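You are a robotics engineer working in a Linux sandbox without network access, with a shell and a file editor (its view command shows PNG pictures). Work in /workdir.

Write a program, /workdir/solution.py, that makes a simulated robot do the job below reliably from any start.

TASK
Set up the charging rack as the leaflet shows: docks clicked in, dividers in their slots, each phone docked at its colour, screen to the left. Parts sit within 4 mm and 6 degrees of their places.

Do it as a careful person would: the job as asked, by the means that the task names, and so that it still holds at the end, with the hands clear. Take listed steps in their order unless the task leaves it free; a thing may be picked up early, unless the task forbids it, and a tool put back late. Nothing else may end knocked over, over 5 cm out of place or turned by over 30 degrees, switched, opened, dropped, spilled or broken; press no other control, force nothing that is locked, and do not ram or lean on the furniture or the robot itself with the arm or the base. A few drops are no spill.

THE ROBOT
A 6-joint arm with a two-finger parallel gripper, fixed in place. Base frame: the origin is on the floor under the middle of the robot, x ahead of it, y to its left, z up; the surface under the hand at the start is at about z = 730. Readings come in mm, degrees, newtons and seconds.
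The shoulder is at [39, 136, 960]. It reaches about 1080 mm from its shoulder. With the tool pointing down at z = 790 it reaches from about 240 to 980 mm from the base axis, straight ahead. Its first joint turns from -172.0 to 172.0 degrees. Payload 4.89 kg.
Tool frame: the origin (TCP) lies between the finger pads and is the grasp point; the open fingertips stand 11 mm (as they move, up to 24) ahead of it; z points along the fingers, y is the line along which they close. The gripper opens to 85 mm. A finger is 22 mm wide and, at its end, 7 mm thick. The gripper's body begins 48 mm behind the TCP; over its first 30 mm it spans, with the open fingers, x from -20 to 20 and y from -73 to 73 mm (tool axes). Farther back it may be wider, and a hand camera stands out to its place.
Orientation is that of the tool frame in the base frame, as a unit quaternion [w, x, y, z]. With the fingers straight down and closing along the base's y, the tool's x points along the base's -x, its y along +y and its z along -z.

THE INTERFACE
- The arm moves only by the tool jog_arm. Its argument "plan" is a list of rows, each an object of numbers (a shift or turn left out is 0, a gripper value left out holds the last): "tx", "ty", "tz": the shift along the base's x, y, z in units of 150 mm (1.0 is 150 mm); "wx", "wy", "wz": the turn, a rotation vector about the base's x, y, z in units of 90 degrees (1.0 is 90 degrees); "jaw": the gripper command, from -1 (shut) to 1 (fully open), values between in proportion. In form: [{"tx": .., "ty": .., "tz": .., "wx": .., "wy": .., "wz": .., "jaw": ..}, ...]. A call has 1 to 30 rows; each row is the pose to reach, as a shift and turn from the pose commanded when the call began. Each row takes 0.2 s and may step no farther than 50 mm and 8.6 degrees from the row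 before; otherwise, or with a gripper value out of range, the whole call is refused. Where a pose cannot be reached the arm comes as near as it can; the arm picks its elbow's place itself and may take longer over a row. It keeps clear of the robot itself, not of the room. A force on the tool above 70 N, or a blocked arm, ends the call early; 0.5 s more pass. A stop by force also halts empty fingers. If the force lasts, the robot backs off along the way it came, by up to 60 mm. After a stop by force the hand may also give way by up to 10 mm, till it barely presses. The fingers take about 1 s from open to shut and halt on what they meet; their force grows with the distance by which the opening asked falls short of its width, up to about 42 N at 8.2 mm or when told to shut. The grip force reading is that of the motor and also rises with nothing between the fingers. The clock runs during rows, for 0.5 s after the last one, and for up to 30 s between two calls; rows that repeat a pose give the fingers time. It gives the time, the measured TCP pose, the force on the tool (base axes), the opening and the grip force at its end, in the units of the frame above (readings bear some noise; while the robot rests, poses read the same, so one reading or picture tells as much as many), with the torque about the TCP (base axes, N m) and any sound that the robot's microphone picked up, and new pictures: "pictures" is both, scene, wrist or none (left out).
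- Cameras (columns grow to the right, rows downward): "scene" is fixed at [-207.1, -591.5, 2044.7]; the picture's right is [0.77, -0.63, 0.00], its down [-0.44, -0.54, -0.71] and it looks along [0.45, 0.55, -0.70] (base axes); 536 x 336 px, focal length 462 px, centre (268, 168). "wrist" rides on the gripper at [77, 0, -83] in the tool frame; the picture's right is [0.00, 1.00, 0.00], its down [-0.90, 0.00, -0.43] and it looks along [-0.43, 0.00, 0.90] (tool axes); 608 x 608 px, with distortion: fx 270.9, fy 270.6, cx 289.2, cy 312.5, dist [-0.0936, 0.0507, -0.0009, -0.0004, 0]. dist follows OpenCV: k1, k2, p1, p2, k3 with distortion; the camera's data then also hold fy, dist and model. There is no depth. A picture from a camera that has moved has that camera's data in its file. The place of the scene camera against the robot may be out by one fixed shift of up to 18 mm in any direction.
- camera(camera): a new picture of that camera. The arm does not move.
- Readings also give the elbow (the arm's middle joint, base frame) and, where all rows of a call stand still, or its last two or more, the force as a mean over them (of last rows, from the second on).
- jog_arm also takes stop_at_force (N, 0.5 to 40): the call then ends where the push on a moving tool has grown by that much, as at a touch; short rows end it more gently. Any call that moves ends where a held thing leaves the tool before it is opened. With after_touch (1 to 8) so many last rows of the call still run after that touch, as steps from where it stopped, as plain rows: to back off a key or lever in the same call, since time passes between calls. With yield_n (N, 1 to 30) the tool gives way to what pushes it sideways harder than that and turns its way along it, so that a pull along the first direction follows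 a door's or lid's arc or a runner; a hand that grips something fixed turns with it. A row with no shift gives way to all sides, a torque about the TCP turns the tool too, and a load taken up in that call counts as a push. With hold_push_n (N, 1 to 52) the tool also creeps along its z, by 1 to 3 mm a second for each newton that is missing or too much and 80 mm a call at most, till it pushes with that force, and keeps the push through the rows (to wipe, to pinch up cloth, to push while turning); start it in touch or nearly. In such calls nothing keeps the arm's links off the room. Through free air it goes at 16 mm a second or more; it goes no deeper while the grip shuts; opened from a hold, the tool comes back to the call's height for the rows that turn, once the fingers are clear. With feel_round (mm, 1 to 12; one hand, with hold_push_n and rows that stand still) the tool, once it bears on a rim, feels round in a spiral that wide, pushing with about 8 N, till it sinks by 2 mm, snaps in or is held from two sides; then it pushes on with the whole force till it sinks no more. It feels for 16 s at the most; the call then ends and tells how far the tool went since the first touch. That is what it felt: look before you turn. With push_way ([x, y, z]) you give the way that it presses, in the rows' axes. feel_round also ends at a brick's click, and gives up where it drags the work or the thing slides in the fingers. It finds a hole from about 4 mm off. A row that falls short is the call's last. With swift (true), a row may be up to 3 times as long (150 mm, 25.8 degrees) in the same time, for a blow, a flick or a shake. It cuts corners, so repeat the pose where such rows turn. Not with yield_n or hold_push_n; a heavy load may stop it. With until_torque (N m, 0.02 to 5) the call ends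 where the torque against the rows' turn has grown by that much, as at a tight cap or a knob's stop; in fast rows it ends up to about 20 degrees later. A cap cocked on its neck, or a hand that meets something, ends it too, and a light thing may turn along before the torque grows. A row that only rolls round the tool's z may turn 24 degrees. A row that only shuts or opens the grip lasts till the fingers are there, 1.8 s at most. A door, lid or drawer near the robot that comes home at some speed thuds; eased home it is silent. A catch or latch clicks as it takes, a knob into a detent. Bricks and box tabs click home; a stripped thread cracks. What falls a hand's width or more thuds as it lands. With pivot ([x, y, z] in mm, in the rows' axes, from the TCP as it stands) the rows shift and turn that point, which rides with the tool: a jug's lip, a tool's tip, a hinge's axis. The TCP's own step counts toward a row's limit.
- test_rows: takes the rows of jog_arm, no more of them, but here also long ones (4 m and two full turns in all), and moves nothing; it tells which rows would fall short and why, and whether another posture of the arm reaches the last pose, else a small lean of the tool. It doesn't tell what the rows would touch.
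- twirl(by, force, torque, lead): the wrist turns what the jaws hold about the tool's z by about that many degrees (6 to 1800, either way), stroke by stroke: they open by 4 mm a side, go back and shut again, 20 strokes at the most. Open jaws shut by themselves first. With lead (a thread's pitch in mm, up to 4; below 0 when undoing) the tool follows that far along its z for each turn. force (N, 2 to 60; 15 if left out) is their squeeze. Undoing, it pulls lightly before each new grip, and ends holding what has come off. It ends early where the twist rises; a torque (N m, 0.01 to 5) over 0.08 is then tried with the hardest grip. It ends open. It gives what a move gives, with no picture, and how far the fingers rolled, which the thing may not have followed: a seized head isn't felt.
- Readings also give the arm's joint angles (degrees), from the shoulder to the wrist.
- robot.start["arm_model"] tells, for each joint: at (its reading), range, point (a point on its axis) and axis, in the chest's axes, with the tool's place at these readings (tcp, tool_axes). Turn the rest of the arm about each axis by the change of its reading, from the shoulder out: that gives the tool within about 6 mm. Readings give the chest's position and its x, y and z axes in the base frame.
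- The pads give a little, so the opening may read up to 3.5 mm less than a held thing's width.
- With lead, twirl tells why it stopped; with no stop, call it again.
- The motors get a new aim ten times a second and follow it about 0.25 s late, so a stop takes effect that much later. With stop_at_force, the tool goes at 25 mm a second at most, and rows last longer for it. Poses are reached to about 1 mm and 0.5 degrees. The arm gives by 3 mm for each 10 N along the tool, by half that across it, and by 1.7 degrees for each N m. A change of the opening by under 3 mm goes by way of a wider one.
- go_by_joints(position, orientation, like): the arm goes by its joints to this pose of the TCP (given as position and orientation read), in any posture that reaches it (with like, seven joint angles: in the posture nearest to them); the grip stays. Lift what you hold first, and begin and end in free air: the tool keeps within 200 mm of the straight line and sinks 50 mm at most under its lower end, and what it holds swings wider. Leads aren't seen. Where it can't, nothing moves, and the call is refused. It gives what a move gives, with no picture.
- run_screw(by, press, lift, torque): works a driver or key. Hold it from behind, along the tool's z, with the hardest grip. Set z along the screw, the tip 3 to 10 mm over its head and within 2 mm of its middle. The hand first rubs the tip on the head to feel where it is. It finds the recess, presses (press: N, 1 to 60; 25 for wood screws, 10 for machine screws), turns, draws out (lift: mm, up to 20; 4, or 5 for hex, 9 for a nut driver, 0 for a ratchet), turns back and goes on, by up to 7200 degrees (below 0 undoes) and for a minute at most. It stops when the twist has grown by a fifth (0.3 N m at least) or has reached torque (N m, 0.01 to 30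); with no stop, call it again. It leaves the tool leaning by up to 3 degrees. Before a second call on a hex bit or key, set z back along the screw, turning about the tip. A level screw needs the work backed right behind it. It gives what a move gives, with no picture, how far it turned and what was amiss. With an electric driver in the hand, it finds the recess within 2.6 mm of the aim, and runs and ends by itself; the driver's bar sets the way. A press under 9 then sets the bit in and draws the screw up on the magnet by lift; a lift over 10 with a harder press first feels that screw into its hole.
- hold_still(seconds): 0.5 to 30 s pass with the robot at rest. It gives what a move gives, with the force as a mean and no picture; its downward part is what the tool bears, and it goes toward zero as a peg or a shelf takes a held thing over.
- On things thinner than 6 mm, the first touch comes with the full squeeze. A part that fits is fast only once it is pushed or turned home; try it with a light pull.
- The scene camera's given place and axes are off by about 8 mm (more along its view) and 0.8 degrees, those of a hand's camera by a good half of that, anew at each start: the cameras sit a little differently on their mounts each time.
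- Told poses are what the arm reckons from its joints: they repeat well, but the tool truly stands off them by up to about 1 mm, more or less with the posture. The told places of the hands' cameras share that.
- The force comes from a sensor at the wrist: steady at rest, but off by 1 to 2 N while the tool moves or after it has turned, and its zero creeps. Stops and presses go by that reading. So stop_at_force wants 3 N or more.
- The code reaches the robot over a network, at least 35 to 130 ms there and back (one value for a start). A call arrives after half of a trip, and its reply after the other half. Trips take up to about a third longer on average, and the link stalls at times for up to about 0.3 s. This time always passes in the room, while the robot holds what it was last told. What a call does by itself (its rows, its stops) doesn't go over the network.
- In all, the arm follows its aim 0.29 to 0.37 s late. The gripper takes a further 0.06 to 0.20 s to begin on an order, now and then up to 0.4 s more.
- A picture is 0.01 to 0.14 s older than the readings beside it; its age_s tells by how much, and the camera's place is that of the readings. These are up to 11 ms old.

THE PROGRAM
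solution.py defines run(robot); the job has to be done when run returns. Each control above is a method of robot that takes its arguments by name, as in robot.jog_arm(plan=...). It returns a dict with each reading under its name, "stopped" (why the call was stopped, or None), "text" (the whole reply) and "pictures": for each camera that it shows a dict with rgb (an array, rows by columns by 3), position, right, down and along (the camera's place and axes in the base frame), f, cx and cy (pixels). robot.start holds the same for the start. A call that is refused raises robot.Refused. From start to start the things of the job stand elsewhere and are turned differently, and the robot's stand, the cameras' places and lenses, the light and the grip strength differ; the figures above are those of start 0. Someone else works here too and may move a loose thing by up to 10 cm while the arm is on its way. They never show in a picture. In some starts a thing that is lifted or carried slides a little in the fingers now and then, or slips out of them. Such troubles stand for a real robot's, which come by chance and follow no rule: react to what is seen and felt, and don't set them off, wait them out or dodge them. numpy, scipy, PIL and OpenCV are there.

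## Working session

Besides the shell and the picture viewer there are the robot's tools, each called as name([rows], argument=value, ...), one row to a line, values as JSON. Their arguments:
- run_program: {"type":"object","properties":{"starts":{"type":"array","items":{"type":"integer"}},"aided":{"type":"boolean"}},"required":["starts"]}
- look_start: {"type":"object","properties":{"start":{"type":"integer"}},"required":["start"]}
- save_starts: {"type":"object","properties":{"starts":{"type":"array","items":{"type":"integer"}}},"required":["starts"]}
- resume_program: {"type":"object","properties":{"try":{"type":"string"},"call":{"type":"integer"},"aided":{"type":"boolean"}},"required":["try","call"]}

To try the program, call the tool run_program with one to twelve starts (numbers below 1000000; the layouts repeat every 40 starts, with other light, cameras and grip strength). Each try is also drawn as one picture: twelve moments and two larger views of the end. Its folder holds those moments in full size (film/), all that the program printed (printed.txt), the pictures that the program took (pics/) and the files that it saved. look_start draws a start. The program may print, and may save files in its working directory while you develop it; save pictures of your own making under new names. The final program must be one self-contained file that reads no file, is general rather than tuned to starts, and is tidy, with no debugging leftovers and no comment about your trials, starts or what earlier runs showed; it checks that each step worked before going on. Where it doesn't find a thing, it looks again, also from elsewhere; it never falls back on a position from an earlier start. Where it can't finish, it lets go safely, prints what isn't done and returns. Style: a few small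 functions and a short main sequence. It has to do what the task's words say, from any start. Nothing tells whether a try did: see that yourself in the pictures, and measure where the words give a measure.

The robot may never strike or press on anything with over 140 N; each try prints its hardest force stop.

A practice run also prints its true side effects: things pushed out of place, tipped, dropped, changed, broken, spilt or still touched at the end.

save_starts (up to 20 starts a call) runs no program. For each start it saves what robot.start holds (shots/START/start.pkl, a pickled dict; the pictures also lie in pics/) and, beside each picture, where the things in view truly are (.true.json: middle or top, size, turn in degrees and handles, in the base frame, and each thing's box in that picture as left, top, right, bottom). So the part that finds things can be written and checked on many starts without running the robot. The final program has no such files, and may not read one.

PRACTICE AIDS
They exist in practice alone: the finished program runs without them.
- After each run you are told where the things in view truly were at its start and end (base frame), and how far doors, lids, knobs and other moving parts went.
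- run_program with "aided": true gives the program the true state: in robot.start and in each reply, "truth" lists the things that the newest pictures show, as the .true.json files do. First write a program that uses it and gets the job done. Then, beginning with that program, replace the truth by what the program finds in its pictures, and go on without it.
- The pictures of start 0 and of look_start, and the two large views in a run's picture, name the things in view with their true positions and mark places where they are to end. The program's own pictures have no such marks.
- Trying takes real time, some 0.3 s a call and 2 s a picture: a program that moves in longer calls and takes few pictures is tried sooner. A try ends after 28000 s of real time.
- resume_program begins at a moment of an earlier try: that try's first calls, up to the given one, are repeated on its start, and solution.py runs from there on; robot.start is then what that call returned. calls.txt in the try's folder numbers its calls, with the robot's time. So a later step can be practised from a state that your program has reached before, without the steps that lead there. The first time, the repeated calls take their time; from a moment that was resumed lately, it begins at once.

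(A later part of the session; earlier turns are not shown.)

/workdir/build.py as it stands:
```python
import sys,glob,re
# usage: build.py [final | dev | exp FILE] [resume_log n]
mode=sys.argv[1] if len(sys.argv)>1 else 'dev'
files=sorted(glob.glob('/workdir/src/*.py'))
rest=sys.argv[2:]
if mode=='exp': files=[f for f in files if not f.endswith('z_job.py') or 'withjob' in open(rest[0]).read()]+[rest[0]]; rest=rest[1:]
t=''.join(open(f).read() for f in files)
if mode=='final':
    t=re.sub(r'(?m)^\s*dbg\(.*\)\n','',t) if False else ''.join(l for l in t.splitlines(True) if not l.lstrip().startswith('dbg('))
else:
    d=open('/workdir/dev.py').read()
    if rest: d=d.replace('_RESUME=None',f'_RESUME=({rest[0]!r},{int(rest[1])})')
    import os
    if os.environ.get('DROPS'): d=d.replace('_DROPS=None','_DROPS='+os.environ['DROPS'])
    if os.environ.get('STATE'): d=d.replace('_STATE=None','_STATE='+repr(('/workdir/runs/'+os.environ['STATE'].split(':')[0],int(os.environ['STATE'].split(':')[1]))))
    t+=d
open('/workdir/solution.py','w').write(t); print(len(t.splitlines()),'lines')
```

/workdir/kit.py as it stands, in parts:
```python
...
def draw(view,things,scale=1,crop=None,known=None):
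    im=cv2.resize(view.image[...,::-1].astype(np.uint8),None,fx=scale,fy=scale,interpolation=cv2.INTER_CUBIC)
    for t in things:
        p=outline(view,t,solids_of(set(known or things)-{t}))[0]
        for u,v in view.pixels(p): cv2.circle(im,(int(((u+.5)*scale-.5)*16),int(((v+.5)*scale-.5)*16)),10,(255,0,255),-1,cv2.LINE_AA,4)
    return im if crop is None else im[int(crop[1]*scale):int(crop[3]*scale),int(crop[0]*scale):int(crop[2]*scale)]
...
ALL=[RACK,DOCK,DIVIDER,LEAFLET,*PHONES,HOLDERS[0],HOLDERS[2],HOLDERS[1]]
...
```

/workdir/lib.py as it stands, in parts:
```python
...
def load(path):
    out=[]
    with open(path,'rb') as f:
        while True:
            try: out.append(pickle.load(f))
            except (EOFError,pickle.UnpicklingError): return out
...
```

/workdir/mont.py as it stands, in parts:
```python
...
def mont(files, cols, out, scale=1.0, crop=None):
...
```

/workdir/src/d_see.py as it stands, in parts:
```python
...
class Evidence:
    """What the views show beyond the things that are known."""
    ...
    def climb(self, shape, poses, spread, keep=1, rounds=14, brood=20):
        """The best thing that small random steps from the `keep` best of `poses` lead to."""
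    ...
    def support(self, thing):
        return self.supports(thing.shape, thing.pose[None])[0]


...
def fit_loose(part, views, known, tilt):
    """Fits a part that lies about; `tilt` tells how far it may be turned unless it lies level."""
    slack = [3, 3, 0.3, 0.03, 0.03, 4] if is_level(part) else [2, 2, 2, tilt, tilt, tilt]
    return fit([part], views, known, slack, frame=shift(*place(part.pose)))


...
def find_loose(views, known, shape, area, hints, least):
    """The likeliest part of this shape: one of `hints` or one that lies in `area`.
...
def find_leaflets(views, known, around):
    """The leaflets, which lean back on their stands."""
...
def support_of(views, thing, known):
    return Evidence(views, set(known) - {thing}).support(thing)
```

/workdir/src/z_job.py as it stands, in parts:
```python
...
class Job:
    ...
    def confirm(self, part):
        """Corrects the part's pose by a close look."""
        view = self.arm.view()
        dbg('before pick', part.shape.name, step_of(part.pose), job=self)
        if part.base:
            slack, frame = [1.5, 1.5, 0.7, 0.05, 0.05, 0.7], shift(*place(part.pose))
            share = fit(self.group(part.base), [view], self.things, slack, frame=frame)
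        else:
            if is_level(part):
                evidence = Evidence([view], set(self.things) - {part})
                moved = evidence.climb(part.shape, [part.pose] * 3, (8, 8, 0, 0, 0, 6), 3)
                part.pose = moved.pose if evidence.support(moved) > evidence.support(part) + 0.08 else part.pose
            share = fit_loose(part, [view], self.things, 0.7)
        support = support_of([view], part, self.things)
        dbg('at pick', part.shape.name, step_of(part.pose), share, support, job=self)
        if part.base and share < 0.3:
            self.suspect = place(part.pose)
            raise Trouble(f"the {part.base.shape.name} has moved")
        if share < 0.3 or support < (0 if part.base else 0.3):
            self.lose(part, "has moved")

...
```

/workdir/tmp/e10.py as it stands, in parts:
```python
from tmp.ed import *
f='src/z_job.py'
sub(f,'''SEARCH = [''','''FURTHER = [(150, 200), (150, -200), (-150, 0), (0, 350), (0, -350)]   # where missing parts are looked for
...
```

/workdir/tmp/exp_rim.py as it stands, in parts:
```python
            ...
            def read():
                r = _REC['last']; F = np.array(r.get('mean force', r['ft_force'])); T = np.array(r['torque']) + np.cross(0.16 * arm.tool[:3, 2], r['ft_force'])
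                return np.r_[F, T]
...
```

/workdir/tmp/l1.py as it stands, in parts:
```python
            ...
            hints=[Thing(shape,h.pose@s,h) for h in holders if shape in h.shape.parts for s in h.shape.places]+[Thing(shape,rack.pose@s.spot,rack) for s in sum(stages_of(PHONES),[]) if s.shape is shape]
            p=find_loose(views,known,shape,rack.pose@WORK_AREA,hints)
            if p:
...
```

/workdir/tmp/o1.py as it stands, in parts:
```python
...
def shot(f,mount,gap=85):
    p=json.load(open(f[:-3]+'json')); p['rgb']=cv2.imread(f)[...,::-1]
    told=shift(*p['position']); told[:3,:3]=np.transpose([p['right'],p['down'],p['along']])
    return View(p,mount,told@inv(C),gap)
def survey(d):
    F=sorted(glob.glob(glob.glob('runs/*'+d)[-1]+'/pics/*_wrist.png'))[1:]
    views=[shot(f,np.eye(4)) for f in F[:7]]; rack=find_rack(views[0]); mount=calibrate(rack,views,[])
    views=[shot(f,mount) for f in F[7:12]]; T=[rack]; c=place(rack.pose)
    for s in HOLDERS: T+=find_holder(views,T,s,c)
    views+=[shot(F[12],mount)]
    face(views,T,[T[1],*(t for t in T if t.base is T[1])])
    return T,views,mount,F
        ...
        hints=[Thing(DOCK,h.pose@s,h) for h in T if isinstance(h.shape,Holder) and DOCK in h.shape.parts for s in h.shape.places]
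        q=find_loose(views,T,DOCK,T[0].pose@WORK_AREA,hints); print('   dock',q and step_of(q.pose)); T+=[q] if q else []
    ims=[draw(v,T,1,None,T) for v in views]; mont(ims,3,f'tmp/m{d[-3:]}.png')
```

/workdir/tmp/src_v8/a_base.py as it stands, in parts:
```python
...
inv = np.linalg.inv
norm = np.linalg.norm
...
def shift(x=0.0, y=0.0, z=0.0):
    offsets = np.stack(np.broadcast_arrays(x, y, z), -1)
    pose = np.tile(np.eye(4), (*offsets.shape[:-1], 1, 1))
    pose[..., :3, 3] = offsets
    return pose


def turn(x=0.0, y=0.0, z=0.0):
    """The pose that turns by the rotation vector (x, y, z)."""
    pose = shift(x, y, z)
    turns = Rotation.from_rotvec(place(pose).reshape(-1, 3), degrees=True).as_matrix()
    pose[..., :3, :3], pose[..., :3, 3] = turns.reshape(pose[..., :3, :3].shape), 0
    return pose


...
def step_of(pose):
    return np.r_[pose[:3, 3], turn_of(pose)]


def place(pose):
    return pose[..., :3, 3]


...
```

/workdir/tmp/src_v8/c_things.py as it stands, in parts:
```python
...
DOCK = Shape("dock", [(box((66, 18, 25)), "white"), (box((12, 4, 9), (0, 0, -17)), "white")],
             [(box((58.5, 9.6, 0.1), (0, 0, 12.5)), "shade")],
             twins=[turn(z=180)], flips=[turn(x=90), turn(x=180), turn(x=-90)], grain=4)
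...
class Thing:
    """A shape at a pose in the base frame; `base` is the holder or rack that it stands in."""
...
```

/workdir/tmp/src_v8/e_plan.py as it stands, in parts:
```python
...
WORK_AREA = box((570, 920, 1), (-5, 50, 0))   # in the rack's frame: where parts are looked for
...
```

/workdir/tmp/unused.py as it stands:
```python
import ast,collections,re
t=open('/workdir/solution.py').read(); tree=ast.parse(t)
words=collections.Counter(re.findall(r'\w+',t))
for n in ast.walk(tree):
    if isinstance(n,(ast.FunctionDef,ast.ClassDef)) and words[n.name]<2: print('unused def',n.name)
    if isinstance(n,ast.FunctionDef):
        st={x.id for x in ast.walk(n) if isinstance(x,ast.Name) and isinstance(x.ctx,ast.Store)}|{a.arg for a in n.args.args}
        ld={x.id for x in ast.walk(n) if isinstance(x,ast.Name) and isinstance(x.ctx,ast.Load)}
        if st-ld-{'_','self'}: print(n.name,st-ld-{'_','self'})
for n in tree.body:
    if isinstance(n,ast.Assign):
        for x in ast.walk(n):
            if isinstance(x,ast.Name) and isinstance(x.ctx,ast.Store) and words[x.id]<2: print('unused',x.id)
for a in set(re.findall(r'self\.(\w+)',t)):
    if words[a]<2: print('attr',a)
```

View /workdir/tmp/m422.png

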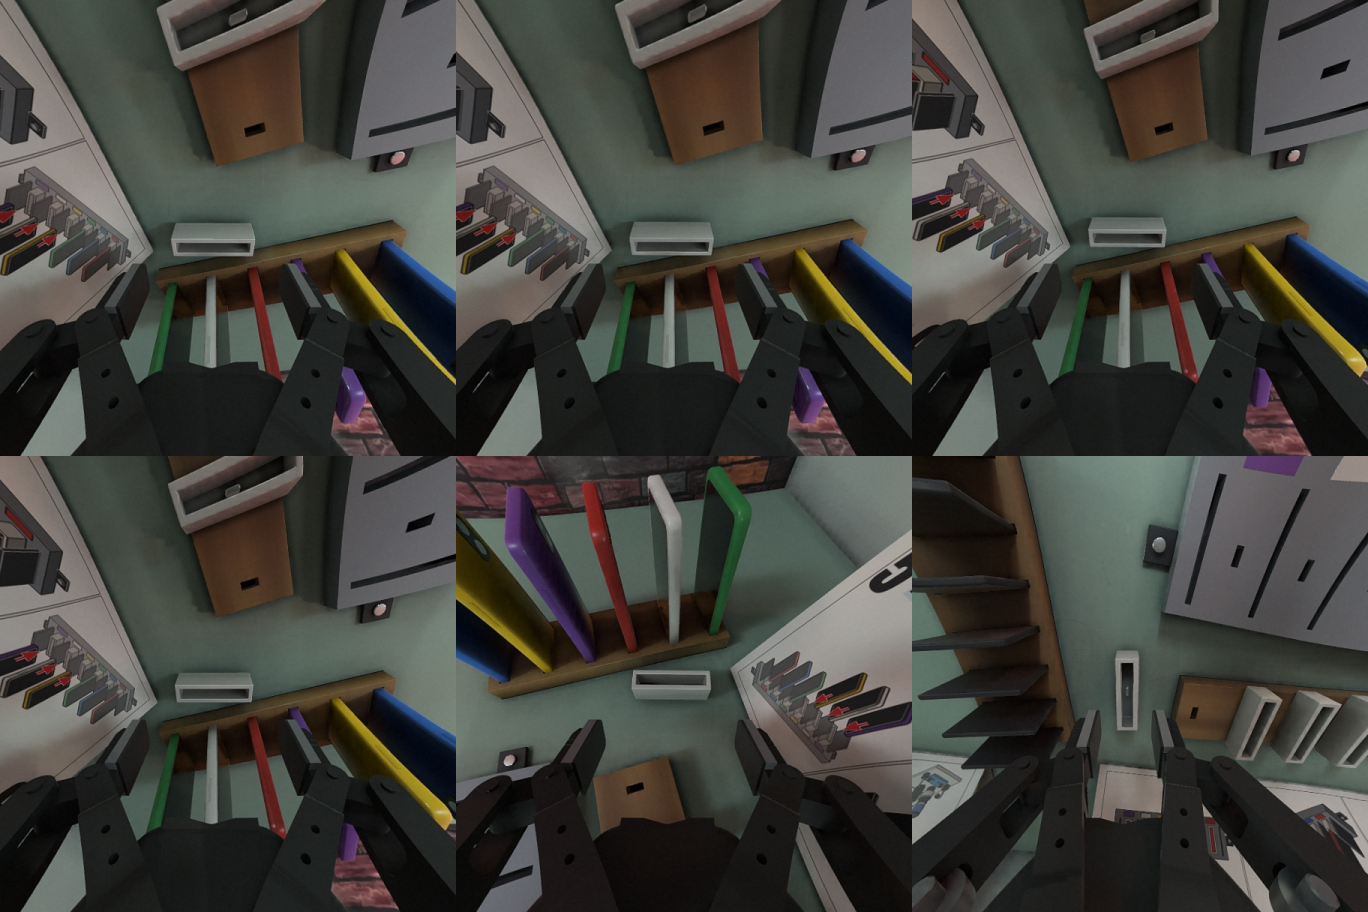

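```bash
cd /workdir && sed -i 's/T\[0\].pose@WORK_AREA,hints)/T[0].pose@WORK_AREA,hints,600)/' tmp/o1.py && sed -i 's/rack.pose@WORK_AREA,hints)/rack.pose@WORK_AREA,hints,600)/' tmp/l1.py && cat > tmp/o3.py <<'E'
from tmp.o1 import *
T,views,mount,F=survey('028_start422')
T+=find_leaflets(views,T,place(T[0].pose))
D=[]
for k in range(6-sum(t.shape is DOCK for t in T)):
    q=find_loose(views,T,DOCK,T[0].pose@WORK_AREA,[],600); print('dock',step_of(q.pose),'support',support_of(views,q,T)); T.append(q); D.append(q)
part=max(D,key=lambda q:q.pose[1,3]); p0=part.pose.copy()
pickle.dump(([(ALL.index(t.shape),t.pose,T.index(t.base) if t.base else None) for t in T],mount,F),open('tmp/sv_422.pkl','wb'))
ims=[]
for k in (13,23,33,43,53):
    part.pose=p0.copy(); view=shot(F[k],mount,75)
    s0=support_of([view],part,T)
    evidence = Evidence([view], set(T) - {part})
    moved = evidence.climb(part.shape, [part.pose] * 3, (8, 8, 0, 0, 0, 6), 3)
    sm=evidence.support(moved)
    part.pose = moved.pose if sm > evidence.support(part) + 0.08 else part.pose
    share = fit_loose(part, [view], T, 0.7)
    print(k,'support at start %.2f moved %.2f'%(s0,sm),step_of(inv(p0)@moved.pose),'share %.2f support %.2f'%(share,support_of([view],part,T)),step_of(inv(p0)@part.pose))
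    if k in (13,53): ims.append(draw(view,T,1,None,T))
mont(ims,2,'tmp/m422b.png')
E
./py tmp/o3.py; cat src/bb_view.py
```

```text
dock [830.05 480.08 751.31   0.    -0.   -12.38] support 0.7148110426285719
dock [ 792.92   88.57  751.55    0.     -0.   -170.06] support 0.9562241502135158
13 support at start -0.03 moved 0.11 [-0.81 14.9  -0.    0.    0.    0.08] share 0.21 support 0.01 [-1.85 18.02  0.01  0.    0.   -0.69]
23 support at start -0.02 moved 0.09 [ 0.05 15.03 -0.   -0.   -0.   -1.4 ] share 0.22 support -0.03 [ 0.92 17.58  0.06  0.   -0.   -0.43]
33 support at start 0.02 moved 0.10 [ 0.9  -0.34  0.   -0.   -0.   -2.96] share 0.79 support 0.06 [ 0.99 -0.14 -0.22  0.    0.   -0.28]
43 support at start 0.05 moved 0.12 [ 0.23 -1.04  0.   -0.   -0.   -0.05] share 0.79 support 0.07 [ 0.74 -0.04 -0.23  0.    0.   -0.28]
53 support at start 0.61 moved 0.72 [ 0.47  1.39 -0.   -0.   -0.   -0.62] share 0.81 support 0.63 [ 0.99  0.5  -0.2   0.   -0.   -0.31]


# ---------------------------------------------------------------- pictures

# Paints as seen beside the table: logs of red / green, blue / green and brightness,
# each against the table's, and their spreads.
LOOKS = {
    "table": ((0.0, 0.0, -0.05), (0.022, 0.022, 0.3)),
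    "wood": ((0.38, -0.25, -0.65), (0.04, 0.055, 0.4)),
    "grey": ((0.1, 0.125, -0.05), (0.02, 0.022, 0.25)),
    "white": ((0.155, 0.055, 0.15), (0.028, 0.028, 0.35)),
    "shade": ((0.15, 0.045, -0.7), (0.035, 0.035, 0.3)),
    "black": ((0.13, 0.08, -1.2), (0.06, 0.06, 0.45)),
    "glass": ((0.15, 0.05, -1.6), (0.15, 0.15, 0.4)),
    "red": ((1.15, 0.01, -0.3), (0.17, 0.05, 0.25)),
    "blue": ((-0.28, 0.6, -0.3), (0.11, 0.09, 0.3)),
    "green": ((-0.53, -0.41, -0.3), (0.1, 0.07, 0.25)),
    "yellow": ((0.32, -1.05, 0.0), (0.04, 0.25, 0.25)),
    "purple": ((0.48, 0.68, -0.2), (0.08, 0.12, 0.25)),
}
PAINTS = list(LOOKS)
CLEARLY = 24   # this much more likeness speaks clearly for a paint


def tones(image):
    """Each pixel's two log colour ratios and log brightness, against the table's."""
    red, green, blue = np.moveaxis(cv2.GaussianBlur(np.float32(image), (0, 0), 0.7) + 8, -1, 0)
    tone = np.log(np.stack([red / green, blue / green, red + green + blue], -1))
    greenish = (np.abs(tone[..., :2].sum(-1) + 0.3) < 0.15) & (tone[..., :2].max(-1) < 0.03) & (green > 60)
    return tone - np.median(tone[greenish], axis=0)


def likeness(tone):
    """For each paint, how well each pixel matches it, as a scaled log likelihood."""
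    fits = [-3.5 * np.log1p((((tone - np.float32(mean)) / np.float32(spread)) ** 2).sum(-1) / 4)
            - np.float32(np.log(np.prod(spread))) for mean, spread in LOOKS.values()]
    return np.int8(np.rint(np.logaddexp(fits, np.float32(-1.0)) * CLEARLY / 3))


class View:
    """A picture from the hand's camera; `mount` corrects the camera's told pose."""

    def __init__(self, picture, mount, tool, gap):
        axes = np.transpose([picture["right"], picture["down"], picture["along"]])
        self.told = shift(*picture["position"])
        self.told[:3, :3] = Rotation.from_matrix(axes).as_matrix()
        self.pose = self.told @ mount
        self.focal = np.array([picture["f"], picture["fy"]])
        self.centre = np.array([picture["cx"], picture["cy"]])
        self.dist = np.array(picture["dist"])
        self.image = picture["rgb"]
        self.like = likeness(tones(self.image))
        self.tool = tool
        self.hand = tool @ hand_boxes(gap)[1:]

    @property
    def eye(self):
        return place(self.pose)

    def pixels(self, points):
        """Column and row of each point; far outside for a point behind the camera."""
        x, y, z = np.moveaxis((points - self.eye) @ self.pose[:3, :3], -1, 0)
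        z = np.maximum(z, 1.0)
        x, y = x / z, y / z
        k1, k2, p1, p2, _ = self.dist
        r = x * x + y * y
        gain = 1 + k1 * r + k2 * r * r + 2 * (p1 * y + p2 * x)
        return np.stack([x * gain + p2 * r, y * gain + p1 * r], -1) * self.focal + self.centre

    def inside(self, pixels, border=0):
        return ((pixels >= border) & (pixels <= np.subtract(self.image.shape[1::-1], border + 1))).all(-1)

    def sees(self, points, boxes):
        """Which points are in the picture and hidden neither by the boxes nor by the hand."""
        rays = points - self.eye
        first = ray_hits(inv(np.concatenate([boxes, self.hand])), self.eye, unit(rays)).min(0)
        return self.inside(self.pixels(points), 6) & (first > norm(rays, axis=1) - 1.0)

    def rays(self, step):
        """The direction of every `step`-th pixel."""
        grid = np.dstack(np.mgrid[:self.image.shape[0]:step, :self.image.shape[1]:step][::-1])
        flat = cv2.undistortPoints(((grid - self.centre) / self.focal).reshape(-1, 1, 2), np.eye(3), self.dist)
        return unit(np.insert(flat.reshape(grid.shape), 2, 1, axis=-1)) @ self.pose[:3, :3].T

    def expected(self, things):
        """Range and paint that the things, the hand and the table would give each pixel."""
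        rays = self.rays(2)
        depth = np.full(rays.shape[:2], np.inf)
        paint = np.zeros(depth.shape, int)
        pieces = [(piece @ box((2.2, 2.2, 2.2)), 0) for piece in self.hand]
        pieces += [piece for thing in things for piece in zip(thing.pose @ thing.shape.boxes, thing.shape.paints)]
        for piece, colour in pieces:
            corners = np.clip(self.pixels(mapped(piece, CORNERS)) / 2, -99, 9999).astype(int)
            (left, top), (right, bottom) = np.maximum([corners.min(0) - 8, corners.max(0) + 8], 0)
            window = np.s_[top:bottom, left:right]
            hits = ray_hits(inv(piece), self.eye, rays[window])
            paint[window][hits < depth[window]] = colour
            depth[window] = np.minimum(depth[window], hits)
        return [cv2.resize(layer.astype(np.float32), self.image.shape[1::-1], interpolation=cv2.INTER_NEAREST)
                for layer in (depth, paint)]
```

```bash
cd /workdir && cat > tmp/o4.py <<'E'
from tmp.o1 import *
rows,mount,F=pickle.load(open('tmp/sv_422.pkl','rb')); T=[Thing(ALL[k],p) for k,p,b in rows]
for t,(k,p,b) in zip(T,rows): t.base=None if b is None else T[b]
D=[t for t in T if t.shape is DOCK and not t.base]
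rng=np.random.default_rng(int(sys.argv[1]))
def check(part,view,new):
    evidence = Evidence([view], set(T) - {part})
    moved = evidence.climb(part.shape, [part.pose] * 3, (8, 8, 0, 0, 0, 6), 3)
    if evidence.support(moved) > max(evidence.support(part) + 0.08, 0.3 if new else -9): part.pose=moved.pose
    share = fit_loose(part, [view], T, 0.7); support=support_of([view],part,T)
    return not(share<0.3 or support<(-0.2 if new and share>0.6 else 0.3)),share,support
for k,part in [(13,0),(23,0),(33,0),(53,0),(54,1)][int(sys.argv[1])::2]:
    part=sorted(D,key=lambda q:-q.pose[1,3])[part]; p0=part.pose.copy(); view=shot(F[k],mount,75 if k<54 else 40)
    for new in (0,1):
        part.pose=p0.copy(); print(k,'new' if new else 'old','true place:',check(part,view,new),step_of(inv(p0)@part.pose))
    res={0:Counter(),1:Counter()}
    for n in range(40):
        a=rng.uniform(0,7); r=rng.uniform(6,70); q=shift(r*np.cos(a),r*np.sin(a))@p0@turn(z=rng.normal()*10)
        for new in (0,1):
            part.pose=q.copy(); ok,sh,su=check(part,view,new); e=step_of(inv(p0)@part.pose); good=norm(e[:2])<4 and abs(e[5])<5
            res[new]['rejected' if not ok else 'found' if good else 'WRONG']+=1
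            if ok and not good: print('   wrong',new,e,'%.2f %.2f'%(sh,su))
    print(k,dict(res[0]),dict(res[1])); part.pose=p0
E
(./py tmp/o4.py 0 > tmp/r1.txt 2>&1 & ./py tmp/o4.py 1 > tmp/r2.txt 2>&1; wait); cat tmp/r1.txt tmp/r2.txt
python - <<'E'
import cv2,glob,numpy as np
R=sorted(glob.glob('runs/028_start*'))
im=cv2.imread(R[0]+'/film.png'); print(im.shape, cv2.imread(sorted(glob.glob(R[0]+'/film/*.png'))[-1]).shape)
E
```

```text
13 old true place: (False, np.float64(0.21379310344827587), np.float64(0.012288101492855488)) [-1.85 18.02  0.01  0.    0.   -0.69]
13 new true place: (True, np.float64(0.7931034482758621), np.float64(-0.03669333401819265)) [ 0.74 -0.16 -0.27  0.    0.   -0.19]
13 {'rejected': 40} {'rejected': 40}
33 old true place: (False, np.float64(0.7931034482758621), np.float64(0.06408608366286701)) [ 0.99 -0.14 -0.22  0.    0.   -0.28]
33 new true place: (True, np.float64(0.7931034482758621), np.float64(0.06408608366286701)) [ 0.99 -0.14 -0.22  0.    0.   -0.28]
33 {'rejected': 40} {'rejected': 40}
54 old true place: (True, np.float64(0.8896551724137931), np.float64(0.9571310346610624)) [ 0.02 -0.21 -0.15 -0.   -0.   -0.02]
54 new true place: (True, np.float64(0.8896551724137931), np.float64(0.9571310346610624)) [ 0.02 -0.21 -0.15 -0.   -0.   -0.02]
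   wrong 0 [-58.69  37.     0.03  -0.     0.   -10.97] 0.44 0.46
   wrong 1 [-58.69  37.     0.03  -0.     0.   -10.97] 0.44 0.46
   wrong 0 [-60.19  37.24  -0.03  -0.     0.   -11.3 ] 0.44 0.49
   wrong 1 [-60.19  37.24  -0.03  -0.     0.   -11.3 ] 0.44 0.49
   wrong 0 [-58.68  37.     0.02   0.     0.   -10.95] 0.44 0.46
   wrong 1 [-58.68  37.     0.02   0.     0.   -10.95] 0.44 0.46
   wrong 0 [-58.46  37.21   0.01  -0.     0.   -10.09] 0.43 0.45
   wrong 1 [-58.46  37.21   0.01  -0.     0.   -10.09] 0.43 0.45
   wrong 0 [-76.51  43.39  -0.01   0.    -0.   -17.16] 0.49 0.65
   wrong 1 [-76.51  43.39  -0.01   0.    -0.   -17.16] 0.49 0.65
   wrong 0 [-72.71  47.66   0.02   0.    -0.   -26.07] 0.38 0.54
   wrong 1 [-72.71  47.66   0.02   0.    -0.   -26.07] 0.38 0.54
54 {'WRONG': 6, 'found': 25, 'rejected': 9} {'WRONG': 6, 'found': 25, 'rejected': 9}
23 old true place: (False, np.float64(0.2206896551724138), np.float64(-0.03361256201007998)) [ 0.92 17.58  0.06  0.   -0.   -0.43]
23 new true place: (True, np.float64(0.7448275862068966), np.float64(-0.043711385249003844)) [ 0.74 -0.4  -0.29  0.    0.   -0.32]
23 {'rejected': 40} {'rejected': 40}
53 old true place: (True, np.float64(0.8137931034482758), np.float64(0.6279888830894254)) [ 0.99  0.5  -0.2   0.   -0.   -0.31]
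53 new true place: (True, np.float64(0.8137931034482758), np.float64(0.6279888830894254)) [ 0.99  0.5  -0.2   0.   -0.   -0.31]
   wrong 0 [-8.92  0.47 -0.09  0.    0.   -0.36] 0.48 0.33
   wrong 1 [-8.92  0.47 -0.09  0.    0.   -0.36] 0.48 0.33
53 {'found': 28, 'rejected': 11, 'WRONG': 1} {'found': 28, 'rejected': 11, 'WRONG': 1}
(1000, 1280, 3) (400, 640, 3)
```

```bash
cd /workdir && cat > tmp/e11.py <<'E'
from tmp.ed import *
f='src/z_job.py'
sub(f,'''                part.pose = moved.pose if evidence.support(moved) > evidence.support(part) + 0.08 else part.pose
''','''                if evidence.support(moved) > max(evidence.support(part) + 0.08, 0.3):
                    part.pose = moved.pose
''')
sub(f,'''        if share < 0.3 or support < (0 if part.base else 0.3):
''','''        # In shade the colours tell little, so a clear outline makes up for them.
        if share < 0.3 or support < (0 if part.base else -0.2 if share > 0.6 else 0.3):
''')
E
./py tmp/e11.py && python build.py final && python tmp/unused.py; grep -n "dbg\|truth" solution.py; awk 'length>120' solution.py; diff tmp/final_v8.py solution.py; python -c "import ast;ast.parse(open('solution.py').read())"; cp solution.py tmp/final_v9.py; rm -rf tmp/src_v9; cp -r src tmp/src_v9
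cat > tmp/ends2.py <<'E'
import cv2,glob,numpy as np,sys,json
R=sorted(glob.glob(f'runs/{sys.argv[1]}_start*')); ims=[]
for r in R:
    F=sorted(glob.glob(r+'/pics/*_wrist.png')); im=cv2.imread(F[-2])[40:440,40:560]
    im=cv2.resize(im,(400,308),interpolation=cv2.INTER_AREA); cv2.putText(im,r[-3:],(4,20),0,0.7,(0,255,255),2); ims.append(im)
while len(ims)%4: ims.append(ims[0]*0)
cv2.imwrite('tmp/ends.png',np.vstack([np.hstack(ims[k:k+4]) for k in range(0,len(ims),4)]))
E
python tmp/ends2.py 028
```

```text
1486 lines
unused def run
angles {'x', 'y'}
1295c1295,1296
<                 part.pose = moved.pose if evidence.support(moved) > evidence.support(part) + 0.08 else part.pose
---
>                 if evidence.support(moved) > max(evidence.support(part) + 0.08, 0.3):
>                     part.pose = moved.pose
1301c1302,1303
<         if share < 0.3 or support < (0 if part.base else 0.3):
---
>         # In shade the colours tell little, so a clear outline makes up for them.
>         if share < 0.3 or support < (0 if part.base else -0.2 if share > 0.6 else 0.3):
```

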